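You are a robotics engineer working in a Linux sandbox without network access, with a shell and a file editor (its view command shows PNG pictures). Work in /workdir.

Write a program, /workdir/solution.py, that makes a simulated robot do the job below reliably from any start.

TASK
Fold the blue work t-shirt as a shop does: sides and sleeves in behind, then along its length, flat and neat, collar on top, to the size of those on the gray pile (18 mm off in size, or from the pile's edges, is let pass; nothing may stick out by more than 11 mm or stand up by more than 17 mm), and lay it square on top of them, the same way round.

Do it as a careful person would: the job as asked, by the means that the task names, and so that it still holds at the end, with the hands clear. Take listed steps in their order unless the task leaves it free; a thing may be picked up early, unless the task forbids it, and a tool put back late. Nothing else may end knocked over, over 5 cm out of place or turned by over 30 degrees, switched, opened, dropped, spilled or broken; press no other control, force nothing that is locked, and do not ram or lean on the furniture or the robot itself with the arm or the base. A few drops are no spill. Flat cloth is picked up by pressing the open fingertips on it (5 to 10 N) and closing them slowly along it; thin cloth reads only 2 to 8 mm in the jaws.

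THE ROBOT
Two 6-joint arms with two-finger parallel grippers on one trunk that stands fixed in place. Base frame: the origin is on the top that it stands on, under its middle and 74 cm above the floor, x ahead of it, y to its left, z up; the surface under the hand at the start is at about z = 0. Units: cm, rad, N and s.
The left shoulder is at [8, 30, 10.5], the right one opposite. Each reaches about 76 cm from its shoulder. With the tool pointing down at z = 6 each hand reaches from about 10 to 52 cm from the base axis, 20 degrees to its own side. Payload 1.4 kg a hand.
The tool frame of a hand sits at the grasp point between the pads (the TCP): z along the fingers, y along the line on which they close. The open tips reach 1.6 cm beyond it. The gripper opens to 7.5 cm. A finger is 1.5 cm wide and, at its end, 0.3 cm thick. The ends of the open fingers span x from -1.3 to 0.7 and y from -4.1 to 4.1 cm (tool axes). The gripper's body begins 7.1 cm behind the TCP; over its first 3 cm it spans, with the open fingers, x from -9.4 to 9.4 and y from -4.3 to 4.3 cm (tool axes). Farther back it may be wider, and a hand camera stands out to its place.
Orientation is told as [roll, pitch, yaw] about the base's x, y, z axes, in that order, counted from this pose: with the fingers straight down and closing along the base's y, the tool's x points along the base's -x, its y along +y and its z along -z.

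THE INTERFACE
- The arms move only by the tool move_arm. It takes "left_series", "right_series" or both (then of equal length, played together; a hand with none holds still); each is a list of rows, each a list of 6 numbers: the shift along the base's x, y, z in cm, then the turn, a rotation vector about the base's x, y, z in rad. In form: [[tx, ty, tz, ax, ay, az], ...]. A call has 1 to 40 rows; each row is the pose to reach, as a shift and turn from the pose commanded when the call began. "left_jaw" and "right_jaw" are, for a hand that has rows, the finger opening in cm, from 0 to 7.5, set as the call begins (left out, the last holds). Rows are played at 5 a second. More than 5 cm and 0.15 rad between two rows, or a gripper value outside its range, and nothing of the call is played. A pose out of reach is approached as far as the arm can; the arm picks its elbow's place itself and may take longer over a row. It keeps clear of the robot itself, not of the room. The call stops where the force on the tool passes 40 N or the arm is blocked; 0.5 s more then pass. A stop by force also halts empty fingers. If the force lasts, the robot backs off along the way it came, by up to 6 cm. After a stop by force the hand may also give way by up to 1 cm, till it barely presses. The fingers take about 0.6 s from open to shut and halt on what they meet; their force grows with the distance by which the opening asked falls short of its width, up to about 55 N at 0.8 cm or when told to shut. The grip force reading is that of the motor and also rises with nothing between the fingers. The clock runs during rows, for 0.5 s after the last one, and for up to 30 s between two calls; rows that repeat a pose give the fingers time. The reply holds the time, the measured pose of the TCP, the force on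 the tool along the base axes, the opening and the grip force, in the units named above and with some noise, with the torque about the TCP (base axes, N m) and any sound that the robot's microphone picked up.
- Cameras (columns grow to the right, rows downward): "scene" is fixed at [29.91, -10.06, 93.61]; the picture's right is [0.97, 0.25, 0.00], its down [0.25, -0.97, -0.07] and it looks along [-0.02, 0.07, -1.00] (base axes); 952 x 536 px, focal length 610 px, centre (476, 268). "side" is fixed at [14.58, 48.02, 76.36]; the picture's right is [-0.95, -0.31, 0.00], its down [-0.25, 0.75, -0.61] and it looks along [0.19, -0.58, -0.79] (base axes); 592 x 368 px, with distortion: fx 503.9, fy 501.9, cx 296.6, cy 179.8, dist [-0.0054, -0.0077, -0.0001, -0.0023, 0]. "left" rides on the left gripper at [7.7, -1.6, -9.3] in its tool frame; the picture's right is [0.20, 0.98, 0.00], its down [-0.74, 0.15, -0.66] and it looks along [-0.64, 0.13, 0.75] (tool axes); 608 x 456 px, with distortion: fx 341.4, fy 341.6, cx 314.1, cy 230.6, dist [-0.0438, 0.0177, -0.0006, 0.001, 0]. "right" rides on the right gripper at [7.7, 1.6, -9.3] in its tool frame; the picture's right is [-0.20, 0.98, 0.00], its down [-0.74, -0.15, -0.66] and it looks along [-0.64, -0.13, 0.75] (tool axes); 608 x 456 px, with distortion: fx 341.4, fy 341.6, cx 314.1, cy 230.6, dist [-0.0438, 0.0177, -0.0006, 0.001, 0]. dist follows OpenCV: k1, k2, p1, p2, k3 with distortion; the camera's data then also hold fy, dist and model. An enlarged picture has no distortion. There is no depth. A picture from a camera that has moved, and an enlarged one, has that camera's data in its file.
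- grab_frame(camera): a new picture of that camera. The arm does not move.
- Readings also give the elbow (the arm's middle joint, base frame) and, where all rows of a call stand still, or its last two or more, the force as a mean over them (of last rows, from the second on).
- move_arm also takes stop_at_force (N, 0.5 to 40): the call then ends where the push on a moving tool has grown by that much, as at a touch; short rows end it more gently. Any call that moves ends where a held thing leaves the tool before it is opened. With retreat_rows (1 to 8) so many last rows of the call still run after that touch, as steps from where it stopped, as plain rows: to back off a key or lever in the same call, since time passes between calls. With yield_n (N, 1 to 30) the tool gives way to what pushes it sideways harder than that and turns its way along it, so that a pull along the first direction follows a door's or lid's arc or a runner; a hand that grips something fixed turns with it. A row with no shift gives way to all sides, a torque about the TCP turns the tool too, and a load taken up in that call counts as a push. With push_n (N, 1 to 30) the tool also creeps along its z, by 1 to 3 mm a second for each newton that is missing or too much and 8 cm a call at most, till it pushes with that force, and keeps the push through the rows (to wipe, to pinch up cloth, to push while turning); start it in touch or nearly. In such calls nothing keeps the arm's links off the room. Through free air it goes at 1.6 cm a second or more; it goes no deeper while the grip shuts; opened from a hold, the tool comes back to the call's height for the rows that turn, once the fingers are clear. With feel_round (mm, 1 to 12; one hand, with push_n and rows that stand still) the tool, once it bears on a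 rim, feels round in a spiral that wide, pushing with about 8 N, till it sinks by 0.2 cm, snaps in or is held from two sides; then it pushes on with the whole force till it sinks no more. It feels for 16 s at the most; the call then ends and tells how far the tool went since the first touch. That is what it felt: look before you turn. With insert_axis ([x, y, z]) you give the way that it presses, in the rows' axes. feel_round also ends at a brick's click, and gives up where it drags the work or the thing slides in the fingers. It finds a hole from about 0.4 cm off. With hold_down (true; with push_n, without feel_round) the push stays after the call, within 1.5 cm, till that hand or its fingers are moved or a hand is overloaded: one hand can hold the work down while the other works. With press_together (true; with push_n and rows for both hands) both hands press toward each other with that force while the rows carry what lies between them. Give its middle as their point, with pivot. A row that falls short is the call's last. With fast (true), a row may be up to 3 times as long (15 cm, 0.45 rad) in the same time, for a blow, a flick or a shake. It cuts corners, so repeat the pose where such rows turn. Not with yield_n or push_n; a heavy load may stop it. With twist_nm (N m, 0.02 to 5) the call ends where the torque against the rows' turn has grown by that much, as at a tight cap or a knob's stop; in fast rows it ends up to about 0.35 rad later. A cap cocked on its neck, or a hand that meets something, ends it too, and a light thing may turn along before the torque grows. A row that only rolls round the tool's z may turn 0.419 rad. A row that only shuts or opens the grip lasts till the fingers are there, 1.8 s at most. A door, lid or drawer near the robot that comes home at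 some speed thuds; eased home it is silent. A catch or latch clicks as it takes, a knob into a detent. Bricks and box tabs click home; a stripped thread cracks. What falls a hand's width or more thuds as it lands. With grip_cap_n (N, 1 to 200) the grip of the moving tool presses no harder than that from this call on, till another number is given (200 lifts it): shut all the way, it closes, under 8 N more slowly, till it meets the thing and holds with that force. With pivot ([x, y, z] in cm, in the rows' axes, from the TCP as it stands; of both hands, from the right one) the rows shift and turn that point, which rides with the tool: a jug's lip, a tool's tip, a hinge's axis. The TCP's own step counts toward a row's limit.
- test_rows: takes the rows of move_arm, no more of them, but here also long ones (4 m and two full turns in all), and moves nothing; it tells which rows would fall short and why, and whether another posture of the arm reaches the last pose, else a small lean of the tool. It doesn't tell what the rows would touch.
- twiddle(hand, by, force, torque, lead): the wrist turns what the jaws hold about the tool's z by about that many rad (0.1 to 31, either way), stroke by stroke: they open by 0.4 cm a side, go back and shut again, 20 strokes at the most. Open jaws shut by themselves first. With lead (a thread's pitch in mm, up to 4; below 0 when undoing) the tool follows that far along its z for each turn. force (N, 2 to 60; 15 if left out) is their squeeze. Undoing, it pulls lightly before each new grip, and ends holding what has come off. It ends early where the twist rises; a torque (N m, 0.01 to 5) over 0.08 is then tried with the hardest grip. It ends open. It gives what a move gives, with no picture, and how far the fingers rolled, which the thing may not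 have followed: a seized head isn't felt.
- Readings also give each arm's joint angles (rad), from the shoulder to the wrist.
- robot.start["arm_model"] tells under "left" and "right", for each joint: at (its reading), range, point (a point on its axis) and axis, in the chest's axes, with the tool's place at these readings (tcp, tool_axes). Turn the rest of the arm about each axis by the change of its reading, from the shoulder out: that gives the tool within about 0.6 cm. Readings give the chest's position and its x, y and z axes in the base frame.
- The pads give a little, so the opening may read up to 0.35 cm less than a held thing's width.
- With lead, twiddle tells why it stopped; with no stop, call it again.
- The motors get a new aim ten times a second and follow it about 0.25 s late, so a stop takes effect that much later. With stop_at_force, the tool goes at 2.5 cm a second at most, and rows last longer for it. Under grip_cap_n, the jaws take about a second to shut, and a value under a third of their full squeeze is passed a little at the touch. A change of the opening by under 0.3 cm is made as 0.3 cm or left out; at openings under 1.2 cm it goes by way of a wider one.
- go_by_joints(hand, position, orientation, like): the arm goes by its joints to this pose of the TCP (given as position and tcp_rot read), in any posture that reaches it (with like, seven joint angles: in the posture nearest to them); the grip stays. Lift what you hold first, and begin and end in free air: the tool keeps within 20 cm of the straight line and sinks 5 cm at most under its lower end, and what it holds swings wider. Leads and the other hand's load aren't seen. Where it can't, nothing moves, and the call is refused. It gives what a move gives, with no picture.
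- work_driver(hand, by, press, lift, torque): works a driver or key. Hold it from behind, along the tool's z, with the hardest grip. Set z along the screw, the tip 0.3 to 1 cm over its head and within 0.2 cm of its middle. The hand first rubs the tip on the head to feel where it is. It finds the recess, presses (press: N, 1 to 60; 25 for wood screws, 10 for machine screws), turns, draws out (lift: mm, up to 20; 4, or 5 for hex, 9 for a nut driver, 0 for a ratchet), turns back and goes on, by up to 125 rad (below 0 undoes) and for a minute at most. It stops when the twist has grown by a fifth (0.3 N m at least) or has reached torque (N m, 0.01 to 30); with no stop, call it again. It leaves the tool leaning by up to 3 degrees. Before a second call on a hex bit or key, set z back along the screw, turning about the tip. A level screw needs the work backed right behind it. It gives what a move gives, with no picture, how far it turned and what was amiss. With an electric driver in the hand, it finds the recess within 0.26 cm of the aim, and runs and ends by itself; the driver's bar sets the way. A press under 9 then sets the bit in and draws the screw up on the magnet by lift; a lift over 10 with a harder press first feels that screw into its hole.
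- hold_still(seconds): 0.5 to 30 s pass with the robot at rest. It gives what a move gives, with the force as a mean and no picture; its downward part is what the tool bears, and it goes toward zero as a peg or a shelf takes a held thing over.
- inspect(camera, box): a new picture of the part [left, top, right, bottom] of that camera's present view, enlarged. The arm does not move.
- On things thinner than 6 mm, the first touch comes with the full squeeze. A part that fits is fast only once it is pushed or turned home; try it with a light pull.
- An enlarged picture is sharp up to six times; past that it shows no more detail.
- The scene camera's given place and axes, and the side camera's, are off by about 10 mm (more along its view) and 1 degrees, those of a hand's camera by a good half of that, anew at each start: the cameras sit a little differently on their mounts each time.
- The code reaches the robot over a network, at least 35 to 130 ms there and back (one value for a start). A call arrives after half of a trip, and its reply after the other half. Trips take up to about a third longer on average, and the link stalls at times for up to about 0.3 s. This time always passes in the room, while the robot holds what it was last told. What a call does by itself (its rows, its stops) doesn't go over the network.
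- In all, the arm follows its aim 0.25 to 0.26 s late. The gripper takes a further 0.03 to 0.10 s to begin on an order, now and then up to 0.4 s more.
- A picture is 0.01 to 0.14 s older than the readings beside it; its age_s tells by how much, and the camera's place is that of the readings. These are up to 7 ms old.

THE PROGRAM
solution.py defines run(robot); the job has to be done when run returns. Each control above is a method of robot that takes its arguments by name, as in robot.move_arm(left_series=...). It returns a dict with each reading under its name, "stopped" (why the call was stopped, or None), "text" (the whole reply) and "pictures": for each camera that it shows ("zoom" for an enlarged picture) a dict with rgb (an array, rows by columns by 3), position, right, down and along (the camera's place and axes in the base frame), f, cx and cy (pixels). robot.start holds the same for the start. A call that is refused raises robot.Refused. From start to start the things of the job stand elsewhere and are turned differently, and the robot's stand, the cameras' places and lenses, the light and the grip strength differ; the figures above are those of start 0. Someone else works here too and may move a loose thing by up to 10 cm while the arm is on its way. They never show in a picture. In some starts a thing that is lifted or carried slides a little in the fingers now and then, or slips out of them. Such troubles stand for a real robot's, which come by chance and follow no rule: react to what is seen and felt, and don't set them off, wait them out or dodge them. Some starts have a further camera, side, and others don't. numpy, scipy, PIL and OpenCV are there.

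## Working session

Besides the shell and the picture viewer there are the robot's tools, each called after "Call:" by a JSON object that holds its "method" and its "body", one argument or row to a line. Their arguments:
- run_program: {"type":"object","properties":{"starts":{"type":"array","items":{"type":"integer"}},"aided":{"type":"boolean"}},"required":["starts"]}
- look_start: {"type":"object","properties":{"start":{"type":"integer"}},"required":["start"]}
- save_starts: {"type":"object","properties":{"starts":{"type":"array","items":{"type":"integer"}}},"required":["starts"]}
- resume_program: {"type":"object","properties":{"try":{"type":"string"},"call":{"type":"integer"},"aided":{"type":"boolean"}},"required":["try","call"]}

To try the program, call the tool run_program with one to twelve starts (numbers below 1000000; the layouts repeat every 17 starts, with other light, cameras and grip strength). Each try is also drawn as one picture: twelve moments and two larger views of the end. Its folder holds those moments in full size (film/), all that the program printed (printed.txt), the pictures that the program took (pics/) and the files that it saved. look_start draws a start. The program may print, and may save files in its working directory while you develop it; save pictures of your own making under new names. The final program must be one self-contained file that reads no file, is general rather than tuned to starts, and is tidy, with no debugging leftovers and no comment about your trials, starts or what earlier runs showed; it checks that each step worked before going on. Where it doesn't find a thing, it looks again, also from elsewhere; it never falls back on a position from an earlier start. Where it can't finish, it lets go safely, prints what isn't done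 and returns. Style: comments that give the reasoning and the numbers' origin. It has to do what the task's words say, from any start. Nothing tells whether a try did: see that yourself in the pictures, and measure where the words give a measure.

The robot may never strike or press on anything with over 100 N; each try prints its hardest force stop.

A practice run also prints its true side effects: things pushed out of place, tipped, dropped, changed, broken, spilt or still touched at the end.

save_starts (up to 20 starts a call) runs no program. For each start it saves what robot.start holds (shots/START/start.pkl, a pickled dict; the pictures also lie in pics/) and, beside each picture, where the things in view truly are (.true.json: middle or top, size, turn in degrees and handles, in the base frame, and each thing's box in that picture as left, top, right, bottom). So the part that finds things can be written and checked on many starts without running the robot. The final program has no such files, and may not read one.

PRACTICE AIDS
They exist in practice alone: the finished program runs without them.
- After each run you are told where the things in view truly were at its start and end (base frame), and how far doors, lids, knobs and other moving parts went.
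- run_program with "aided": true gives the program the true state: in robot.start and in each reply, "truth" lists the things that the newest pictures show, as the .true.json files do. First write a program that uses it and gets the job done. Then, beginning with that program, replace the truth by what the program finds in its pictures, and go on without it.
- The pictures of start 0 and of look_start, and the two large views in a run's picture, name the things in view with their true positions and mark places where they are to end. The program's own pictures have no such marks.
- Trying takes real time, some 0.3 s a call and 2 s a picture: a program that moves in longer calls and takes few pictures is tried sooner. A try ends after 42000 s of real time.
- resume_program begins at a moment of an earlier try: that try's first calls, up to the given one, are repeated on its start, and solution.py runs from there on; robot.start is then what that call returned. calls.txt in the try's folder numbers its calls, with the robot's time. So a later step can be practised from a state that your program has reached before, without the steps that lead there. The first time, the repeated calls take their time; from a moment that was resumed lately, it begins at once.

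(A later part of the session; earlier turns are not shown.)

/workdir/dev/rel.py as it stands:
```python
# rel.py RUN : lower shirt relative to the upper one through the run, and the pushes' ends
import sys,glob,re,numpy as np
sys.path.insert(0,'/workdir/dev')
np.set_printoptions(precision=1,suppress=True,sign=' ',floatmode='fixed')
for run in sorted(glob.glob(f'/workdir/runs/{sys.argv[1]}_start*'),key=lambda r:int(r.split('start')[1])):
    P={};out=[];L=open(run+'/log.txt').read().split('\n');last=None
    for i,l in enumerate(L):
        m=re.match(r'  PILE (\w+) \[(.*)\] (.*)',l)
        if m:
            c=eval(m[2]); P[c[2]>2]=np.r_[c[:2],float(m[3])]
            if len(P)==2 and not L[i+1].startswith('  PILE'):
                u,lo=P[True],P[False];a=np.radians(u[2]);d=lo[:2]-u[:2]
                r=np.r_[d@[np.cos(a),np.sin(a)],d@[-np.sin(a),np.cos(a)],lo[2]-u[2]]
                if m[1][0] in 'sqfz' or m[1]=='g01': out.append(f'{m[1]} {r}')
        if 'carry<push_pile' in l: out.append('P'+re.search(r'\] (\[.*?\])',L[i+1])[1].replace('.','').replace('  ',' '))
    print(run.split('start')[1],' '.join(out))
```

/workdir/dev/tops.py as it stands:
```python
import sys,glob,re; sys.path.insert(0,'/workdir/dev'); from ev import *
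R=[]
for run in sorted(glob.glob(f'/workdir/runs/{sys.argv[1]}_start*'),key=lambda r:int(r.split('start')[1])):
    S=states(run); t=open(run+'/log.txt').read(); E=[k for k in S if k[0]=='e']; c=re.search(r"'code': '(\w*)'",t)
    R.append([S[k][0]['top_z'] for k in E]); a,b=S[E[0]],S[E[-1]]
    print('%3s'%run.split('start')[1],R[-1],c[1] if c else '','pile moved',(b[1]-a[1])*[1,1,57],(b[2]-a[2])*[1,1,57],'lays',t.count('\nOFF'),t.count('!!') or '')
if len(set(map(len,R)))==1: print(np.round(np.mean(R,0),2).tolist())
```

```bash
cd /workdir; timeout 200 python3 dev/tops.py 037; timeout 200 python3 dev/rel.py 037; timeout 200 python3 dev/ev.py 037 z01
```

```text
  0 [7.8, 7.8, 7.8, 7.2, 7.2, 7.2, 7.2] 00 pile moved [ 0.0 -0.1  0.0] [ 0.0  0.0  0.0] lays 1 
  1 [8.3, 7.2, 7.3, 7.7, 7.6, 7.4, 7.4] 10 pile moved [ 0.0 -0.1  0.0] [-0.1 -0.1  0.0] lays 2 
  2 [9.1, 9.0, 7.5, 8.0, 7.5, 7.7, 7.5] 01 pile moved [ 0.1 -0.5  1.0] [ 0.0 -0.6  1.0] lays 1 
  4 [8.4, 8.4, 8.4, 7.4, 7.4, 7.4, 7.4] 00 pile moved [-0.1 -0.3  2.0] [-0.1 -0.4  1.0] lays 1 
  6 [8.3, 7.4, 7.6, 7.6, 7.5, 7.4, 7.4] 10 pile moved [ 0.0  0.0  0.0] [ 0.0  0.0  0.0] lays 2 
  7 [8.1, 8.1, 7.5, 7.6, 7.3, 7.8, 7.2] 01 pile moved [ 0.0  0.0  0.0] [ 0.0  0.0  0.0] lays 1 
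  8 [8.3, 8.3, 8.3, 7.6, 7.9, 7.3, 7.4] 00 pile moved [ 0.0  0.0  0.0] [ 0.0  0.0  0.0] lays 2 
  9 [8.6, 7.8, 8.0, 8.0, 7.9, 7.8, 7.8] 10 pile moved [ 0.0  0.0  0.0] [ 0.0  0.0  0.0] lays 1 
 10 [8.0, 8.0, 7.4, 8.0, 7.0, 7.0, 7.0] 01 pile moved [ 0.2  1.0 -3.0] [ 0.4  1.1 -3.0] lays 1 
 12 [8.3, 8.3, 8.4, 7.5, 7.5, 7.3, 7.3] 00 pile moved [ 0.0  0.0  0.0] [ 0.0  0.0  0.0] lays 2 
 13 [8.7, 8.7, 8.1, 8.2, 8.1, 8.1, 8.1] 01 pile moved [ 0.0 -0.1  1.0] [ 0.0 -0.1  1.0] lays 1 
 15 [7.9, 7.2, 7.6, 7.7, 7.7, 7.2, 7.6] 10 pile moved [ 0.1  0.0  0.0] [ 0.0  0.1  0.0] lays 2 
[8.32, 8.02, 7.82, 7.71, 7.55, 7.47, 7.44]
0 s01 [-1.0  0.2 -2.0] P[ 78  0 -16] q02 [-1.0  0.5 -1.0] P[ 83  1 -18] g01 [-0.7  0.5  0.0] P[-99 -1 -17] f01 [-0.9  1.0  0.0] P[-91 -1 -18] f02 [-0.8  0.8 -1.0]
1 s01 [-1.3 -0.9 -3.0] P[75 -4 -6] q02 [-0.9  0.6 -1.0] P[ 80  1 -17] g01 [ 0.3 15.8 -4.0] P[-108  -1 -16] f01 [-0.7 -0.3 -1.0] P[-66  4 -5] f02 [-1.0 -0.4 -1.0]
2 s01 [-1.3 -0.8 -3.0] P[70 -3 -8] P[ 73  1 -17] g01 [-1.3 -0.4  0.0] P[-131  -0 -17] f01 [-0.9 -0.3 -1.0] P[-77  5 -5] f02 [-1.5 -0.7  0.0]
4 s01 [-0.9  0.3 -3.0] P[ 75 -0 -17] q02 [-1.1  1.3 -1.0] P[ 78  0 -18] g01 [-0.8  1.1 -1.0] P[-101  -1 -17] f01 [-1.0  0.7 -1.0] P[-87 -0 -18] f02 [-0.9  0.8 -1.0]
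6 s01 [-0.8 -0.6 -3.0] P[102  1 -18] g01 [-1.0  0.2 -1.0] P[-101  -1 -17] f01 [-1.1  0.4 -2.0]
7 s01 [-1.3 -0.9 -3.0] P[ 75 -3 -10] q02 [-1.1  0.6  0.0] P[ 72  1 -18] g01 [-1.0  0.1  0.0] P[-114  -1 -16] f01 [-0.8 -0.6  0.0] P[-69  2 -12] f02 [-1.4 -0.6  0.0]
8 s01 [-0.9 -0.4 -2.0] P[80 -4 -9] q02 [-1.1  1.8  6.0] P[ 72 -1 -17] g01 [-1.5  1.1  6.0] P[-125  -1 -17] f01 [-1.1  0.2  5.0] P[-51  4  8] f02 [-1.4 -0.1  0.0]
9 s01 [-1.0  0.2 -3.0] P[ 90  1 -17] q02 [-1.2 -0.2 -1.0] P[ 81  0 -18] g01 [-0.8  1.0  2.0] P[-85  0 -15] f01 [-1.1  0.3  1.0] P[-86 -1 -18] f02 [-0.9  0.4  1.0]
10 s01 [-0.9 -0.8 -3.0] P[102  1 -17] q02 [-1.2 -0.8 -2.0] P[ 95  1 -18] g01 [-0.8  0.4  0.0] P[-74  0 -14] f01 [-1.2 -0.3  0.0] P[-110  -1 -18] f02 [-0.8  0.3  0.0]
12 s01 [-1.4 -1.0 -3.0] P[ 76 -2 -14] q02 [-1.1  0.5  0.0] P[ 79  1 -18] g01 [-1.0  0.4 -1.0] P[-96 -0 -16] f01 [-1.0  0.5 -1.0] P[-74  0 -16] f02 [-1.3 -0.8 -1.0]
13 s01 [-0.9  0.2 -3.0] P[ 72 -2 -12] q02 [-1.0  0.2 -1.0] P[ 84  1 -18] g01 [-0.7  0.6 -1.0] P[-104  -1 -16] f01 [-0.8  0.5  0.0] P[-89 -0 -18] f02 [-0.8  0.8 -1.0]
15 s01 [-0.9  0.0 -3.0] P[63 -3 -4] q02 [-0.9  0.1 -2.0] P[ 79  1 -17] g01 [-0.9  0.6 -2.0] P[-113  -1 -17] f01 [-0.8 -0.2 -2.0] P[-90 -0 -18] f02 [-1.0  0.4 -3.0]
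  0 z01 sh [-9.2 11.5] [-11.4 -11.0] fold [ 12.2   8.8] [11.8 -9.2] neck [-10.3  -0.2] hem [-12.6 -10.8] c [ 1.2  0.2] a -2.4 top 7.2 | home 1.1 1.0   4 lo [-0.8  0.8] -1
  1 z01 sh [-11.9   9.1] [-10.9 -10.6] fold [ 11.2   9.7] [11.6 -9.3] neck [-11.0   1.1] hem [-12.0 -12.6] c [ 0.5 -0.1] a  2.2 top 7.5 | home 0.9 1.4   1 lo [-1.0 -0.4] -1
  2 z01 sh [-10.9   9.3] [-10.7 -10.6] fold [ 11.2   9.2] [11.3 -7.8] neck [-10.5   0.7] hem [-12.0 -11.6] c [ 0.6  0.8] a  2.1 top 7.5 | home 1.2 1.0   2 lo [-1.5 -0.7] 0
  4 z01 sh [-12.4  10.0] [-11.8  -9.2] fold [ 10.7   9.7] [ 9.3 -9.2] neck [-11.7   3.2] hem [-12.9 -12.9] c [-0.1  0.8] a -0.8 top 7.4 | home 1.9 1.5   4 lo [-0.9  0.8] -1
  6 z01 sh [-9.6 11.3] [-11.0 -10.5] fold [ 11.2   9.1] [11.7 -7.7] neck [-11.1  -0.4] hem [-12.3 -11.3] c [ 0.5  0.3] a -0.3 top 7.4 | home 2.2 2.0   6 lo [-1.1  0.4] -2
  7 z01 sh [-10.4  10.3] [-10.1 -10.5] fold [ 11.5   9.2] [11.6 -9.0] neck [-11.0  -0.1] hem [-11.6 -11.0] c [ 0.6 -0.1] a  0.5 top 7.2 | home 0.7 0.3  -3 lo [-1.4 -0.6] 0
  8 z01 sh [-10.6  11.9] [ -9.2 -10.7] fold [ 10.7  11.2] [12.2 -6.0] neck [-11.0   1.6] hem [-10.1 -12.3] c [ 0.5  1.5] a  4.7 top 7.4 | home 1.5 1.2   5 lo [-1.4 -0.1] 0
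  9 z01 sh [-9.3  9.6] [-10.5 -10.8] fold [ 12.3   9.0] [11.7 -9.6] neck [-10.5   0.9] hem [-11.9 -10.2] c [ 1.3  0.1] a -0.9 top 7.8 | home 1.7 1.6   5 lo [-0.9  0.4] 1
 10 z01 sh [-9.6  9.6] [-12.0 -11.0] fold [ 11.4   8.3] [11.9 -9.4] neck [-10.3  -1.9] hem [-12.8 -11.5] c [ 0.7 -0.7] a -1.1 top 7.0 | home 1.4 1.6   0 lo [-0.8  0.3] 0
 12 z01 sh [-8.7 10.3] [-11.5  -8.6] fold [ 13.7   7.0] [ 10.2 -10.8] neck [-10.6   0.9] hem [-12.4  -7.8] c [ 1.0 -0.5] a -8.3 top 7.3 | home 1.5 1.3  -3 lo [-1.3 -0.8] -1
 13 z01 sh [-9.1 11.8] [-10.9  -9.6] fold [ 12.1   8.1] [11.3 -7.9] neck [-11.0   0.8] hem [-12.5  -7.9] c [ 0.7  0.7] a -3.3 top 8.1 | home 1.0 0.8   2 lo [-0.8  0.8] -1
 15 z01 sh [-10.9  10.6] [-11.0 -10.0] fold [ 11.0  10.2] [11.3 -8.7] neck [-11.2   0.8] hem [-11.4 -12.2] c [ 0.4  0.8] a  0.7 top 7.5 | home 1.8 1.4   2 lo [-1.0  0.4] -3
```

```bash
cd /workdir; timeout 500 python3 dev/shape.py 037 e01,e02,e03,e04,e05,e06,e07 e07 | tail -120
```

```text
w8 w3 w-3 w-8 | L W | stick back right front left | top
gray [ 19.1  20.1  20.6  20.9  23.6  20.9   1.0   1.0   0.8   0.6]
e01 [ 18.7  20.1  21.8  22.5  24.4  22.7   1.3   1.2   1.5   1.2   8.3] sd [ 0.6  0.8  0.8  0.3]
e02 [ 18.7  20.1  21.5  22.0  24.5  22.2   1.3   1.1   1.4   1.1   8.0] sd [ 0.7  1.0  1.0  0.5]
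e03 [ 18.9  20.2  21.3  21.4  24.5  21.8   1.3   1.0   1.4   1.0   7.8] sd [ 0.6  0.8  0.8  0.4]
e04 [ 19.0  20.3  21.2  21.4  24.5  21.7   1.3   1.0   1.4   1.0   7.7] sd [ 0.6  0.5  0.6  0.3]
e05 [ 19.0  20.3  21.2  21.4  24.5  21.8   1.2   1.0   1.4   1.0   7.5] sd [ 0.6  0.5  0.6  0.3]
e06 [ 19.1  20.3  21.4  21.7  24.6  22.0   1.3   1.0   1.4   1.0   7.5] sd [ 0.6  0.5  0.6  0.3]
   0 [ 19.5  20.5  21.7  21.5  25.0  21.7   1.4   0.7   1.6   1.0   7.2] 00
   1 [ 19.3  20.3  20.8  21.6  24.5  21.9   1.2   1.0   1.1   1.2   7.4] 10
   2 [ 19.0  20.4  22.6  22.0  23.8  22.8   0.8   1.0   1.4   1.2   7.5] 01
   4 [ 19.0  20.9  21.4  20.8  24.2  21.5   1.0   0.9   1.3   0.7   7.4] 00
   6 [ 17.7  19.0  20.7  21.6  24.7  21.6   1.4   1.1   1.3   1.2   7.4] 10
   7 [ 19.0  20.1  21.4  21.4  24.4  21.8   1.2   1.1   1.2   0.9   7.2] 01
   8 [ 18.5  21.3  21.6  21.9  24.9  22.5   1.2   1.2   1.6   0.9   7.4] 00
   9 [ 19.9  20.2  21.0  20.9  24.4  21.4   1.2   0.9   1.2   0.9   7.8] 10
  10 [ 19.1  19.8  21.0  21.3  24.9  21.3   1.4   1.0   1.4   1.0   7.0] 01
  12 [ 19.1  19.8  20.6  21.2  25.4  21.2   1.6   0.9   2.0   1.0   7.3] 00
  13 [ 18.3  19.6  20.8  21.2  24.8  21.2   1.3   0.9   1.2   1.0   8.1] 01
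  15 [ 19.7  21.5  21.4  20.9  24.3  21.8   1.5   1.0   1.4   0.8   7.6] 10
e07 [ 19.0  20.3  21.2  21.4  24.6  21.7   1.3   1.0   1.4   1.0   7.4] sd [ 0.6  0.4  0.5  0.3]
  f0 [ 0.1 -0.3 -0.3 -0.1 -0.4 -0.0 -0.0  0.1 -0.4  0.1  0.2]
  f1 [-0.2 -0.6  0.1  0.2 -0.4  0.1 -0.1  0.1 -0.3  0.1  0.1]
```

```bash
cd /workdir; cat dev/crop2.py; cat dev/shape.py; timeout 300 python3 dev/crop2.py /tmp/m.png 4 037:0,1,2,4,6,7,8,9,10,12,13,15:e07
```

```text
# crop2.py out cols RUN:n,n:tag,tag  - rectified in the true pile's frame, with its box
exec(open('/workdir/dev/off.py').read())
sys.path.insert(0,'/workdir/dev'); from ev import states
def crop(run,tag,cam='scene',h=15,s=14):
    v=view2(run,tag,cam); S=states('/workdir/runs/'+run)
    if v is None: return np.zeros((2*h*s,2*h*s,3),np.uint8)
    k=max([t for t in S if t[0]==tag[0] and t<=tag] or [list(S)[-1]]); t,up,lo=S[k]; g=np.arange(-h,h,1/s); X,Y=np.meshgrid(-g,-g,indexing='ij'); P=to_base(up,np.stack([X,Y],-1))
    q=pix(v,P.reshape(-1,2),5.5).reshape(len(g),len(g),2).astype(np.float32); im=cv2.remap((255*(v.rgb[...,::-1]/255.)**.6).astype(np.uint8),q[...,0],q[...,1],cv2.INTER_CUBIC)
    cv2.rectangle(im,(int((h-10.75)*s),int((h-12.2)*s)),(int((h+10.75)*s),int((h+12.2)*s)),(0,255,0),1)
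    cv2.putText(im,f'{run} {tag} {t["top_z"]}',(3,14),0,.5,(0,0,255),1); return im
if __name__=='__main__':
    sheet([crop(f'{r}_start{n}',*t.split('_')) for a in sys.argv[3:] for r,ns,ts in [a.split(':')] for n in ns.split(',') for t in ts.split(',')],int(sys.argv[2]),min(420,1800//int(sys.argv[2])),sys.argv[1])
# shape.py RUN tag,tag : half widths along the length, trimmed-box stick-out, top, per stage (true pile frame)
exec(open('/workdir/dev/off.py').read())
sys.path.insert(0,'/workdir/dev'); from ev import states
np.set_printoptions(precision=1,sign=' ',floatmode='fixed')
def raster(P,s=20):
    m=np.zeros((36*s,36*s),np.uint8); cv2.fillPoly(m,[np.round((P[:,::-1]+18)*s).astype(np.int32)],1); return np.argwhere(m)/s-18
def measures(P):
    Q=raster(P); w=[np.ptp(Q[abs(Q[:,0]-x)<.5,1]) for x in (8,3,-3,-8)]
    q=np.percentile(Q,[2,98],axis=0); so=np.r_[q[0]-Q.min(0),Q.max(0)-q[1]]
    return np.r_[w,np.ptp(Q,axis=0),so]
if __name__=='__main__':
    print('w8 w3 w-3 w-8 | L W | stick back right front left | top'); print('gray',measures(FOLDED))
    runs=sorted(glob.glob(f'/workdir/runs/{sys.argv[1]}_start*'),key=lambda r:int(r.split('start')[1])); show=sys.argv[3].split(',') if len(sys.argv)>3 else []
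    for tag in sys.argv[2].split(','):
        R=[];C=[]
        for run in runs:
            S=states(run); v=view2(run,tag,'scene')
            if tag not in S or v is None: continue
            t,up,lo=S[tag]; P=as_polygon(to_own(up,folded_outline(v,up))); R.append(np.r_[measures(P),t['top_z']]); c=re.search(r"'code': '(\w*)'",open(run+'/log.txt').read()); C.append(c[1] if c else '')
            if tag in show: print('%4s'%run.split('start')[1],R[-1],C[-1])
        R=np.array(R); print(tag,R.mean(0),'sd',R.std(0)[[0,3,5,10]])
        if len(set(C))>1 and tag in show:
            X=np.array([[int(k) for k in c] for c in C],float); B=np.linalg.lstsq(np.c_[X,np.ones(len(X))],R,rcond=None)[0]
            for i in range(X.shape[1]): print('  f%d'%i,B[i])
```

View /tmp/m.png

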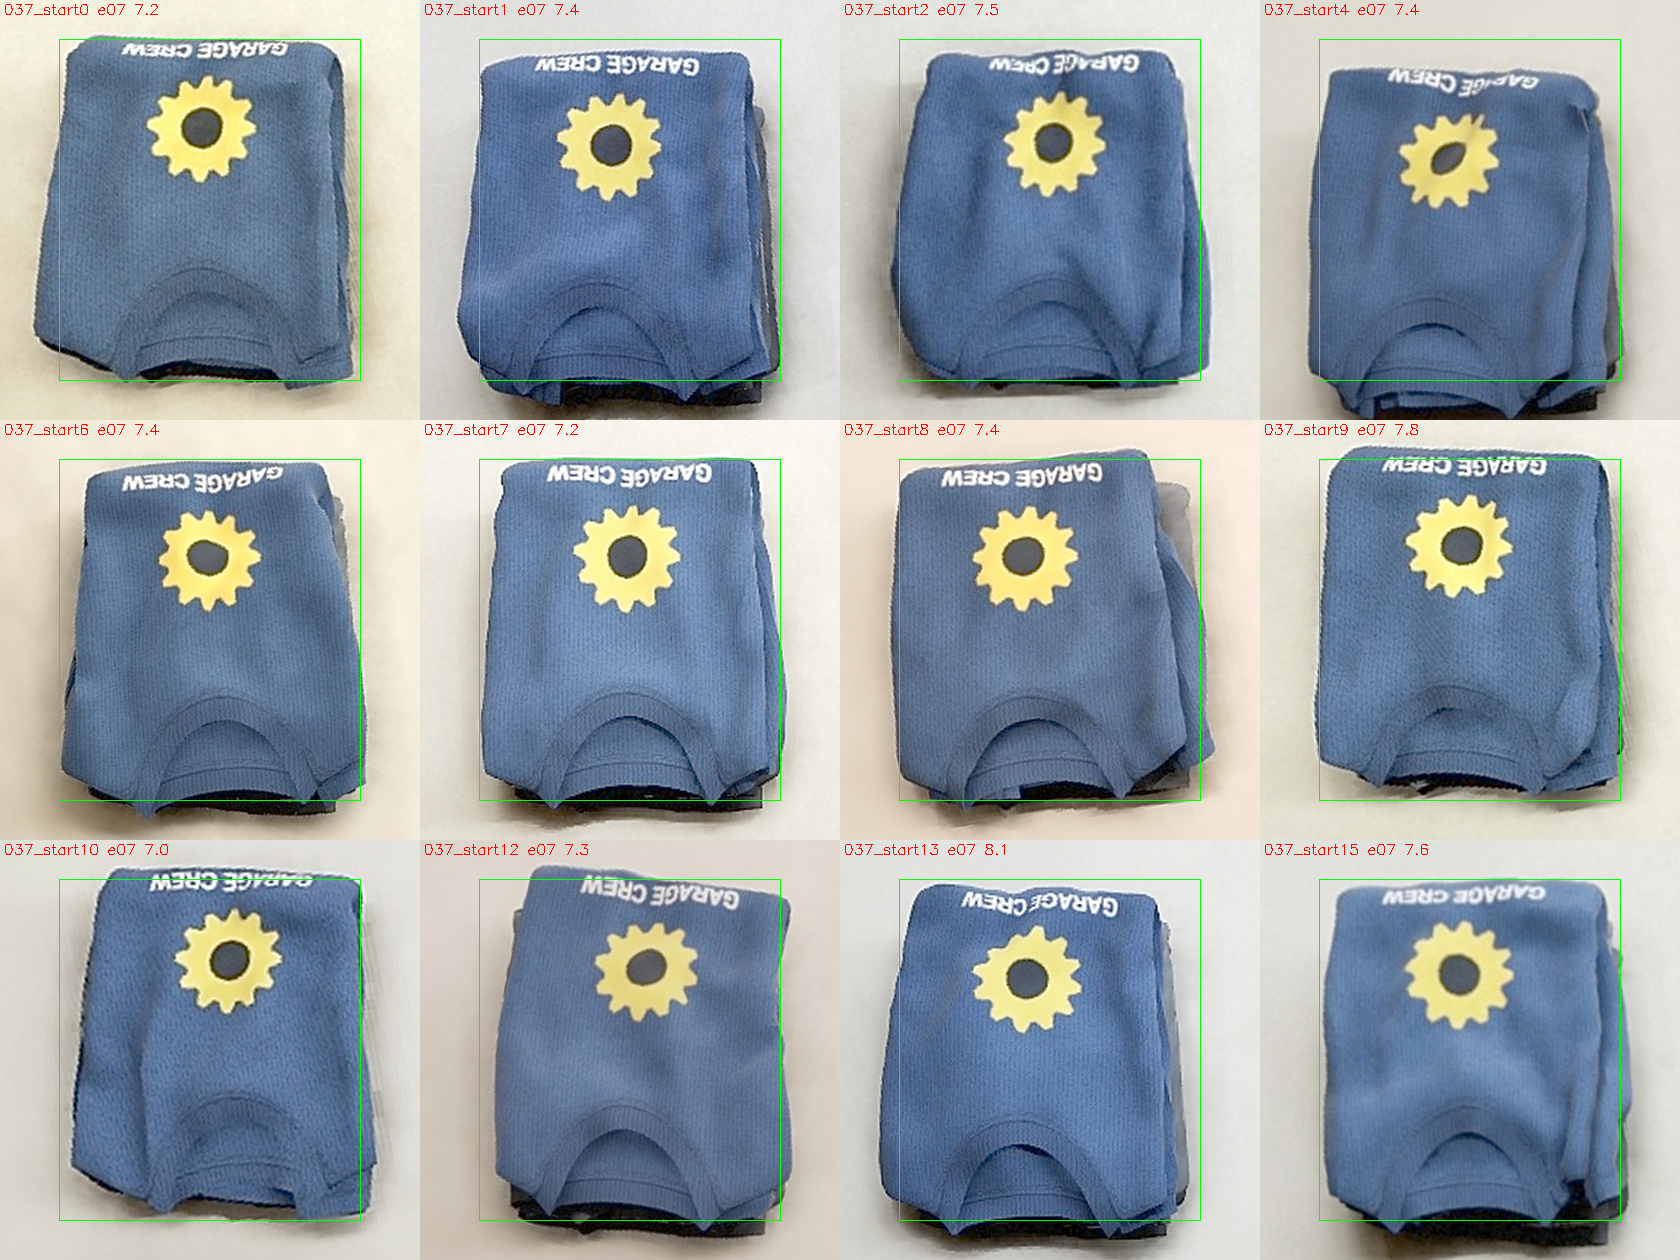

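```bash
cd /workdir; for n in 0 4 8 12 13; do echo == $n; grep -E "OFF|OVER|JUDGE|TEXT|BACK" runs/037_start$n/log.txt | cut -c1-220; done; for t in e01 e03 e04 e07; do timeout 200 python3 dev/ev.py 037 $t | grep -E "^ +(0|4|8|12|13) "; done; timeout 300 python3 dev/crop2.py /tmp/m.png 5 037:0,8,12,13:e01,e02,e03,e04,e07
```

```text
== 0
BACK 1 [ 2.64 25.12] -6
BACK 1 [ 1.62 14.38] -6
OFF h01 [ 0.59 -0.13 -0.05]
JUDGE [-0.37  0.84  0.22  0.91]
OVER e01 [ 0.27  0.91  0.82 -1.2   0.3   0.74  0.84  0.84]
JUDGE [-0.37  0.03  0.21  0.15]
OVER e02 [ 0.15  0.13 -0.02 -1.3  -0.03 -0.17  0.03  0.  ]
JUDGE [-0.43  0.08  0.2   0.18]
JUDGE [-0.39  0.15  0.75  0.7 ]
OVER e04 [ 0.54  0.7   0.59 -2.62  0.03 -0.04  0.05  0.15]
JUDGE [-0.39  0.15  0.75  0.25]
JUDGE [-0.29  0.42  0.71  0.73]
OVER e06 [ 0.49  0.73  0.73 -1.46  0.02  0.28  0.42  0.28]
JUDGE [-0.29  0.27  0.75  0.48]
OVER e07 [ 0.32  0.48  0.16 -1.31  0.03 -0.07  0.18  0.27]
BACK -1 [  0.64 -23.68] 5
BACK -1 [  0.91 -12.53] -5
BACK -1 [ 0.79 -0.51] 2
BACKOK True
== 4
BACK 1 [ 2.84 24.64] -3
BACK 1 [ 2.54 12.12] -6
OFF h01 [-0.85  0.46 -0.04]
JUDGE [ 0.58 -0.14 -0.56  1.61]
OVER e01 [ 0.94  1.34  1.61  1.35 -0.22 -0.14 -0.83 -1.02]
JUDGE [ 0.7  -0.14 -0.69  0.22]
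OVER e02 [ 0.18  0.21  0.21 -0.77 -0.23 -0.14 -0.79 -1.  ]
JUDGE [ 0.63 -0.03 -0.84  0.03]
JUDGE [ 0.5   0.19 -0.83  0.41]
OVER e04 [ 0.41  0.36 -0.09 -0.61  0.19  0.15 -0.28 -0.64]
JUDGE [ 0.47  0.22 -0.91  0.08]
JUDGE [ 0.66  0.3  -0.93  0.21]
OVER e06 [ 0.14  0.08  0.14 -0.36  0.3   0.27 -0.11 -0.46]
JUDGE [ 0.89 -0.15 -0.97  0.13]
OVER e07 [ 0.06 -0.03 -0.   -0.4  -0.15 -0.64 -0.65 -0.65]
BACK -1 [ -0.54 -24.62] 3
BACK -1 [  0.45 -13.97] -11
BACK -1 [ 0.84 -1.38] 2
BACKOK True
== 8
BACK 1 [ 3.68 26.94] 31
BACK 1 [ 7.46 14.38] 0
OFF h01 [ 0.64 -1.32 -0.01]
OFF h02 [ 0.15 -0.66 -0.02]
JUDGE [-0.35  1.16 -0.03  0.  ]
OVER e01 [-0.09  0.   -0.1  -0.87  1.09  1.16  1.16 -0.99]
JUDGE [-0.3   0.73 -0.02  0.01]
OVER e02 [-0.25 -0.09 -0.09 -0.78  0.73  0.63  0.63  0.43]
JUDGE [-0.3   0.4  -0.18  0.01]
JUDGE [-0.35  1.06  0.53  0.21]
OVER e04 [ 0.03 -0.1  -0.15 -1.06  1.06  0.84  0.55 -1.12]
JUDGE [-0.46  0.44  0.56  0.15]
JUDGE [-0.25  0.83  0.49  0.18]
OVER e06 [ 0.18 -0.1  -0.14 -0.95  0.78  0.83  0.83  0.63]
JUDGE [-0.2   0.57  0.42  0.19]
OVER e07 [ 0.19 -0.01 -0.14 -0.71  0.48  0.43  0.46 -0.85]
BACK -1 [-16.24 -21.34] -26
BACK -1 [ -6.67 -12.97] -68
BACK -1 [ 0.24 -0.4 ] 8
BACKOK True
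== 12
BACK 1 [ 0.36 25.74] 18
BACK 1 [ 2.2  12.59] -6
OFF h01 [0.23 0.44 0.2 ]
OFF h02 [ 0.37 -0.23  0.15]
JUDGE [ 0.19 -0.01  1.36  0.55]
OVER e01 [ 0.21  0.55  0.55 -2.64 -0.17 -0.01 -0.01 -1.05]
JUDGE [ 0.25  0.    1.36 -0.59]
OVER e02 [-0.68 -0.77 -0.59 -2.81 -0.21  0.    0.   -1.15]
JUDGE [ 0.18 -0.26  1.35 -0.61]
JUDGE [-0.22 -0.01  1.2   0.13]
OVER e04 [ 0.1   0.13  0.13 -2.73 -0.17 -0.01 -0.01 -1.28]
JUDGE [-0.22 -0.01  1.2   0.13]
JUDGE [-0.05  0.19  1.22  0.42]
OVER e06 [ 0.38  0.42  0.37 -1.36  0.09  0.19  0.19 -1.21]
JUDGE [-0.05  0.19  1.27 -0.52]
OVER e07 [-0.73 -0.52 -0.59 -2.78  0.09  0.19  0.19 -1.21]
BACK -1 [ -7.24 -24.47] -23
BACK -1 [ -3.01 -14.12] -25
BACK -1 [-0.28 -1.52] -3
BACKOK True
== 13
BACK 1 [ 3.64 24.29] -3
BACK 1 [ 2.28 14.2 ] -13
OFF h01 [ 0.2   0.54 -0.06]
JUDGE [-0.25 -0.74 -0.16  0.65]
OVER e01 [ 0.56  0.65  0.61 -1.33 -0.98 -0.78 -0.74 -0.78]
JUDGE [-0.24 -0.74 -0.13  0.19]
JUDGE [-0.24 -0.71  0.52  0.61]
OVER e03 [ 0.56  0.61  0.56 -1.24 -0.98 -0.78 -0.71 -0.71]
JUDGE [-0.37 -0.61  0.51 -0.03]
JUDGE [-0.24 -0.53  0.52  0.14]
OVER e05 [ 0.1   0.14  0.14 -1.19 -0.85 -0.53 -0.53 -0.63]
JUDGE [-0.24 -0.53  0.52  0.13]
JUDGE [-0.24 -0.53  0.52  0.22]
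OVER e07 [ 0.19  0.22  0.22 -1.23 -0.73 -0.53 -0.59 -0.7 ]
BACK -1 [ -0.88 -22.33] 5
BACK -1 [ -0.04 -12.05] -12
BACK -1 [ 0.61 -0.48] 2
BACKOK True
  0 e01 sh [-8.5 11.8] [-11.6 -10.9] fold [ 11.7   8.8] [11.1 -9.3] neck [-10.4  -0.4] hem [-12.5 -10.8] c [ 1.1  0.2] a -3.4 top 7.8 | home 23.7 23.6   7 lo [-0.7  0.5] 0
  4 e01 sh [-12.4  10.9] [-11.8  -9.4] fold [ 10.7   8.7] [ 9.0 -8.7] neck [-11.8   3.1] hem [-12.8 -12.9] c [-0.3  0.8] a -1.8 top 8.4 | home 24.9 24.1   3 lo [-0.8  1.1] -1
  8 e01 sh [-11.0  11.2] [ -9.2 -11.1] fold [ 10.4  10.4] [11.2 -6.2] neck [-11.2   0.9] hem [ -9.9 -12.3] c [ 0.4  1.1] a  4.7 top 8.3 | home 27.6 25.8 -29 lo [-1.5  1.1] 6
 12 e01 sh [-9.1 11.2] [-10.8  -9.0] fold [ 13.2   7.1] [ 9.9 -9.9] neck [-10.8   1.2] hem [-12.4  -7.3] c [ 0.8 -0.3] a -7.2 top 8.3 | home 25.7 23.9 -23 lo [-1.0  0.4] -1
 13 e01 sh [-8.5 12.2] [-10.9  -9.6] fold [ 11.3   8.2] [10.1 -8.4] neck [-11.0   0.4] hem [-12.4  -7.8] c [ 0.6  0.5] a -4.6 top 8.7 | home 22.7 22.4   5 lo [-0.7  0.6] -1
  0 e03 sh [-9.0 11.0] [-11.5 -10.5] fold [ 11.7   8.9] [11.1 -9.2] neck [-10.4  -0.3] hem [-12.5 -10.8] c [ 1.1  0.3] a -2.7 top 7.8 | home 23.8 23.6   7 lo [-0.7  0.6] 0
  4 e03 sh [-12.5   9.5] [-11.9  -9.2] fold [ 10.8   8.6] [ 9.0 -8.8] neck [-11.7   3.2] hem [-12.9 -12.9] c [-0.1  0.7] a -1.1 top 8.4 | home 25.0 24.3   5 lo [-0.6  1.1] -2
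  8 e03 sh [-11.0  11.2] [ -9.4 -10.5] fold [ 10.4  10.4] [11.2 -6.2] neck [-11.2   1.0] hem [-10.0 -12.3] c [ 0.4  1.1] a  4.1 top 8.3 | home 27.6 25.8 -29 lo [-1.5  1.1] 6
 12 e03 sh [-9.6  9.7] [-11.2  -8.9] fold [ 13.2   7.1] [ 9.9 -9.9] neck [-10.8   1.3] hem [-12.5  -7.6] c [ 0.9 -0.4] a -6.0 top 8.4 | home 25.7 23.9 -23 lo [-1.0  0.4] -1
 13 e03 sh [-8.6 12.1] [-10.8  -9.7] fold [ 12.0   8.2] [11.5 -7.8] neck [-10.9   0.6] hem [-12.4  -7.9] c [ 0.8  0.6] a -3.3 top 8.1 | home 22.7 22.4   5 lo [-0.7  0.6] -1
  0 e04 sh [-9.0 11.1] [-11.4 -10.7] fold [ 12.0   8.9] [11.9 -9.0] neck [-10.3  -0.1] hem [-12.5 -10.8] c [ 1.2  0.3] a -2.0 top 7.2 | home 23.8 23.6   7 lo [-0.7  0.6] 0
  4 e04 sh [-12.3   9.9] [-11.7  -9.3] fold [ 10.8   9.6] [ 9.3 -9.2] neck [-11.5   3.2] hem [-12.8 -12.7] c [-0.0  0.7] a -0.7 top 7.4 | home 25.0 24.3   5 lo [-0.6  1.1] -2
  8 e04 sh [-10.7  11.4] [ -9.2 -10.9] fold [ 10.6  10.8] [12.2 -6.4] neck [-10.9   1.1] hem [ -9.8 -12.2] c [ 0.5  1.1] a  4.8 top 7.6 | home 27.6 25.8 -29 lo [-1.5  1.1] 6
 12 e04 sh [-8.5 11.0] [-10.9  -9.4] fold [ 13.6   7.1] [ 10.2 -10.6] neck [-10.5   1.3] hem [-12.4  -7.4] c [ 1.1 -0.4] a -7.7 top 7.5 | home 25.7 23.9 -23 lo [-1.0  0.4] -1
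 13 e04 sh [-9.7 10.7] [-10.8  -9.6] fold [ 12.1   8.1] [11.3 -7.9] neck [-10.9   0.7] hem [-12.4  -7.9] c [ 0.8  0.6] a -2.0 top 8.2 | home 22.8 22.5   6 lo [-0.7  0.6] -1
  0 e07 sh [-9.2 11.4] [-11.3 -10.8] fold [ 12.0   8.9] [11.9 -9.1] neck [-10.3  -0.2] hem [-12.6 -10.9] c [ 1.2  0.3] a -2.1 top 7.2 | home 23.8 23.6   7 lo [-0.7  0.6] 0
  4 e07 sh [-12.6   9.8] [-11.7  -9.3] fold [ 10.5   9.8] [ 9.4 -9.0] neck [-11.7   3.0] hem [-12.8 -13.1] c [-0.1  0.8] a  0.2 top 7.4 | home 25.2 24.5   5 lo [-0.7  1.1] -2
  8 e07 sh [-10.8  11.5] [ -9.3 -10.9] fold [ 10.6  10.8] [12.1 -6.4] neck [-11.0   1.2] hem [-10.2 -12.3] c [ 0.5  1.1] a  4.7 top 7.4 | home 27.6 25.8 -29 lo [-1.5  1.1] 6
 12 e07 sh [-8.7 10.3] [-11.6  -8.5] fold [ 13.6   7.1] [ 10.1 -10.7] neck [-10.5   1.0] hem [-12.5  -7.8] c [ 1.0 -0.4] a -8.4 top 7.3 | home 25.7 23.9 -23 lo [-1.0  0.4] -1
 13 e07 sh [-9.0 11.7] [-10.8  -9.6] fold [ 12.2   8.1] [11.3 -7.9] neck [-11.0   0.8] hem [-12.4  -7.9] c [ 0.8  0.7] a -3.3 top 8.1 | home 22.8 22.5   6 lo [-0.7  0.6] -1
```

View /tmp/m.png

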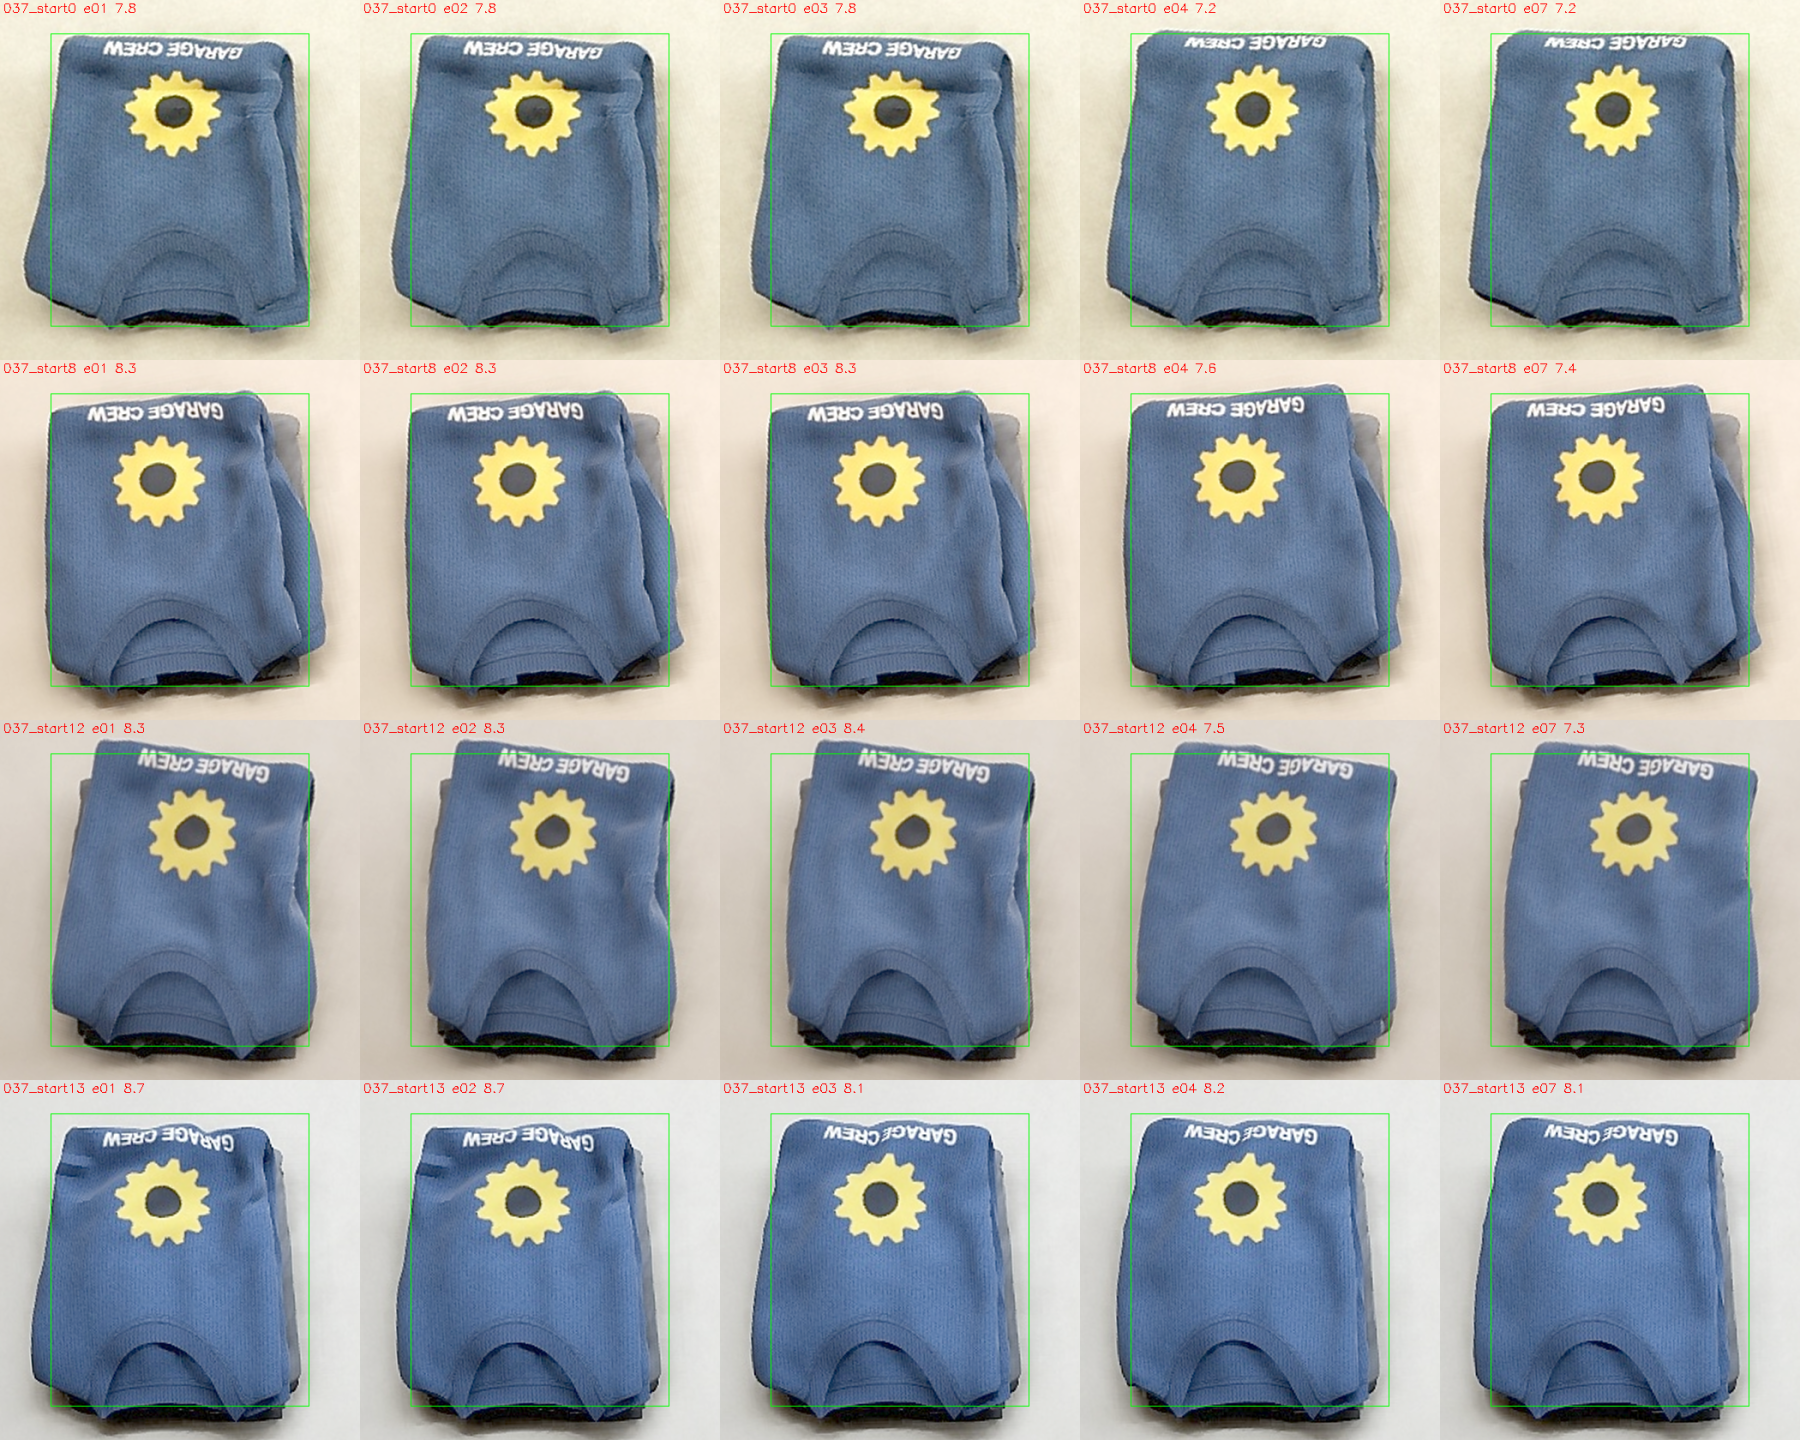

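```bash
cd /workdir; cat dev/off.py | head -40; grep -n "def side_line" -A22 src/3_vision.py; grep -n "def folded_outline" -A22 src/3_vision.py; grep -n "def lettering" -A30 src/3_vision.py; timeout 300 python3 dev/crop2.py /tmp/m.png 4 037:12,8,1,15:h01,h02,e01,e07
```

```text
# offline harness for the perception in src/
import sys,json,glob,os,time,re,pickle
exec(''.join(open(f).read() for f in sorted(glob.glob('/workdir/src/[123]_*.py'))))
np.set_printoptions(suppress=True,precision=2,linewidth=200)
def truth0(n): return sum([json.load(open(f))['things'] for f in sorted(glob.glob(f'/workdir/shots/{n}/pics/000_*.true.json'))],[])
def tblue(T): return [t for t in T if 'blue' in t['name']][0]
def tshirt(T):
    c=np.array(tblue(T)['own_corners'])[:,:2]; f=heading(c[0]-c[1])+np.pi/2; return np.r_[(c[0]+c[1])/2-48.15*unit(f),f]
def tpile(T):
    t=[t for t in T if 'gray' in t['name'] and t['centre'][2]>2]; return np.r_[t[0]['centre'][:2],rad(t[0]['yaw']-90)] if t else None
def mkview(p,o,cam):
    tips=[];tools=[];balls=[]
    for i,h in enumerate(HANDS):
        M=Rotation.from_euler('xyz',o[h+'_tcp_rot']); R=M.as_matrix()@DOWN; tip=np.array(o[h+'_position'])+TIP*R[:,2]; tips.append(tip); tools.append(R)
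        balls.append(arm_shape(i,np.r_[tip,M.as_euler('ZXY')*[1,1,-1]],np.zeros(5))[1])
    if cam=='scene': v=View(p,balls)
    else: i=HANDS.index(cam); v=View(p,balls,i,tips[i],tools[i],o[cam+'_gripper_width'])
    v.truth=p.get('truth') or []; v.rgb=p['rgb']; v.tips=tips; return v
def view(run,tag,cam,cal=None):
    f=f'/workdir/runs/{run}/{tag}_{cam}'
    if not os.path.exists(f+'.json'): return None
    p=json.load(open(f+'.json')); p['rgb']=cv2.imread(f+'.jpg')[...,::-1]; v=mkview(p,p['read'],cam)
    if cal is not None: v.correct(cal[1],cal[2])
    return v
def view0(n):
    o=pickle.load(open(f'/workdir/shots/{n}/start.pkl','rb')); return mkview(o['pictures']['scene'],o,'scene')
def diff(a,b): return None if a is None or b is None else np.r_[to_own(b,a[:2]),np.degrees(wrap(a[2]-b[2]))]
def pix(v,P,z):
    s=v.sights_to(np.asarray(P,float).reshape(-1,2),z); s=np.c_[np.clip(s[:,:2],-1.5,1.5),np.ones(len(s))]
    return cv2.projectPoints(s,np.zeros(3),np.zeros(3),v.lens,v.distortion)[0][:,0] if len(s) else np.zeros((0,2))
def canvas(v): return np.ascontiguousarray((255*(v.rgb[...,::-1]/255.)**.7).astype(np.uint8))
def dots(im,v,P,z,c,r=1):
    for q in pix(v,P,z): cv2.circle(im,(int(round(q[0])),int(round(q[1]))),r,c,-1)
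def poly(im,v,P,z,c):
    P=np.asarray(P,float); P=np.vstack([np.linspace(a,b,6) for a,b in zip(P,np.roll(P,-1,0))]); cv2.polylines(im,[np.round(pix(v,P,z)*4).astype(np.int32)],True,c,1,cv2.LINE_AA,2)
def sheet(ims,cols,w,out='/tmp/m.png'):
    ims=[cv2.resize(i,(w,int(i.shape[0]*w/i.shape[1])),interpolation=cv2.INTER_AREA) for i in ims]; h=max(i.shape[0] for i in ims); ims=[np.pad(i,((0,h-i.shape[0]),(0,0),(0,0))) for i in ims]
    while len(ims)%cols: ims.append(0*ims[0])
    cv2.imwrite(out,np.vstack([np.hstack(ims[i:i+cols]) for i in range(0,len(ims),cols)]))
def view2(d,tag,cam):
265:def side_line(points, side, start, end):
266-    """Line (slope, offset) through a side's points between start and end along the own x.
267-
268-    Points within the line count for less: white lettering on an edge looks like a notch.
269-    """
270-    points = points[(points[:, 0] > start) & (points[:, 0] < end) & (points[:, 1] * side > 6)]
271-    if len(points) < 6 or np.ptp(points[:, 0]) < 0.3 * (end - start):
272-        return None
273-    line = np.polyfit(*points.T, 1)
274-    for _ in range(5):
275-        beyond = side * (points[:, 1] - np.polyval(line, points[:, 0]))
276-        line = np.polyfit(*points.T, 1, w=1 / (1 + np.maximum(beyond / 1.5, -beyond / 0.4) ** 2))
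277-    return line
278-
279-
280-def square_up(points, pose, half_length):
281-    """Lay a rectangle on an outline, starting from pose.
282-
283-    Its heading is the mean of the two sides' and the front edge's.  Returns the pose, the lines of
284-    the left, right and front edges in its axes, and its half length; or None if an edge is missing.
285-    """
286-    for _ in range(4):
287-        own = to_own(pose, points)
330:def folded_outline(view, pile):
331-    """The outline of the shirt that lies on the pile, which is near that pose.
332-
333-    The camera sees its lowest layer on the near side and its highest on the far side; either way
334-    that is the height which puts the rim inmost.
335-    """
336-    sights, middle = view.blue_edge(), pile[None, :2]
337-    low, high = (view.on_level(sights, PILE_Z + layer)[0] for layer in (0.5, 1.9))
338-    points = np.where(distances(low, middle) < distances(high, middle), low, high)
339-    return points[in_work_area(points)]
340-
341-
342-def as_polygon(points):
343-    """An outline round the origin as an anticlockwise polygon, with a corner every 6 degrees."""
344-    sectors = np.floor(heading(points) / rad(6))
345-    return np.array([np.median(points[sectors == sector], axis=0) for sector in np.unique(sectors)])
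346-
347-
348-def find_shape(view, shape, guess):
349-    """The folded shirt's pose, from what shows of its known outline (a third will do), or None."""
350-    points = folded_outline(view, guess)
351-    if len(points) < 40:
352-        return None
312:def lettering(view, near, z):
313-    """The pose of the white lettering across the chest, which lies within 4 cm of near; or None."""
314-    grid = np.mgrid[-4:4:0.1, -7.5:7.5:0.1].reshape(2, -1).T
315-    white = np.nan_to_num(view.sample(view.white, to_base(near, grid), z))
316-    cloth, ink = np.percentile(white, [50, 98])
317-    points = grid[white > (cloth + ink) / 2]
318-    if ink < 1.6 * cloth or len(points) < 200:
319-        return None
320-    line = np.array([0, np.median(points[:, 0])])
321-    for width in (2, 1.2, 1):    # the letters are 1.3 cm high
322-        points = points[abs(points[:, 0] - np.polyval(line, points[:, 1])) < width]
323-        line = np.polyfit(points[:, 1], points[:, 0], 1)
324-    if np.ptp(points[:, 1]) < 9:
325-        return None
326-    middle = (points[:, 1].min() + points[:, 1].max()) / 2
327-    return shifted(near, [np.polyval(line, middle), middle]) - [0, 0, np.arctan(line[0])]
328-
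329-
330-def folded_outline(view, pile):
331-    """The outline of the shirt that lies on the pile, which is near that pose.
332-
333-    The camera sees its lowest layer on the near side and its highest on the far side; either way
334-    that is the height which puts the rim inmost.
335-    """
336-    sights, middle = view.blue_edge(), pile[None, :2]
337-    low, high = (view.on_level(sights, PILE_Z + layer)[0] for layer in (0.5, 1.9))
338-    points = np.where(distances(low, middle) < distances(high, middle), low, high)
339-    return points[in_work_area(points)]
340-
341-
342-def as_polygon(points):
```

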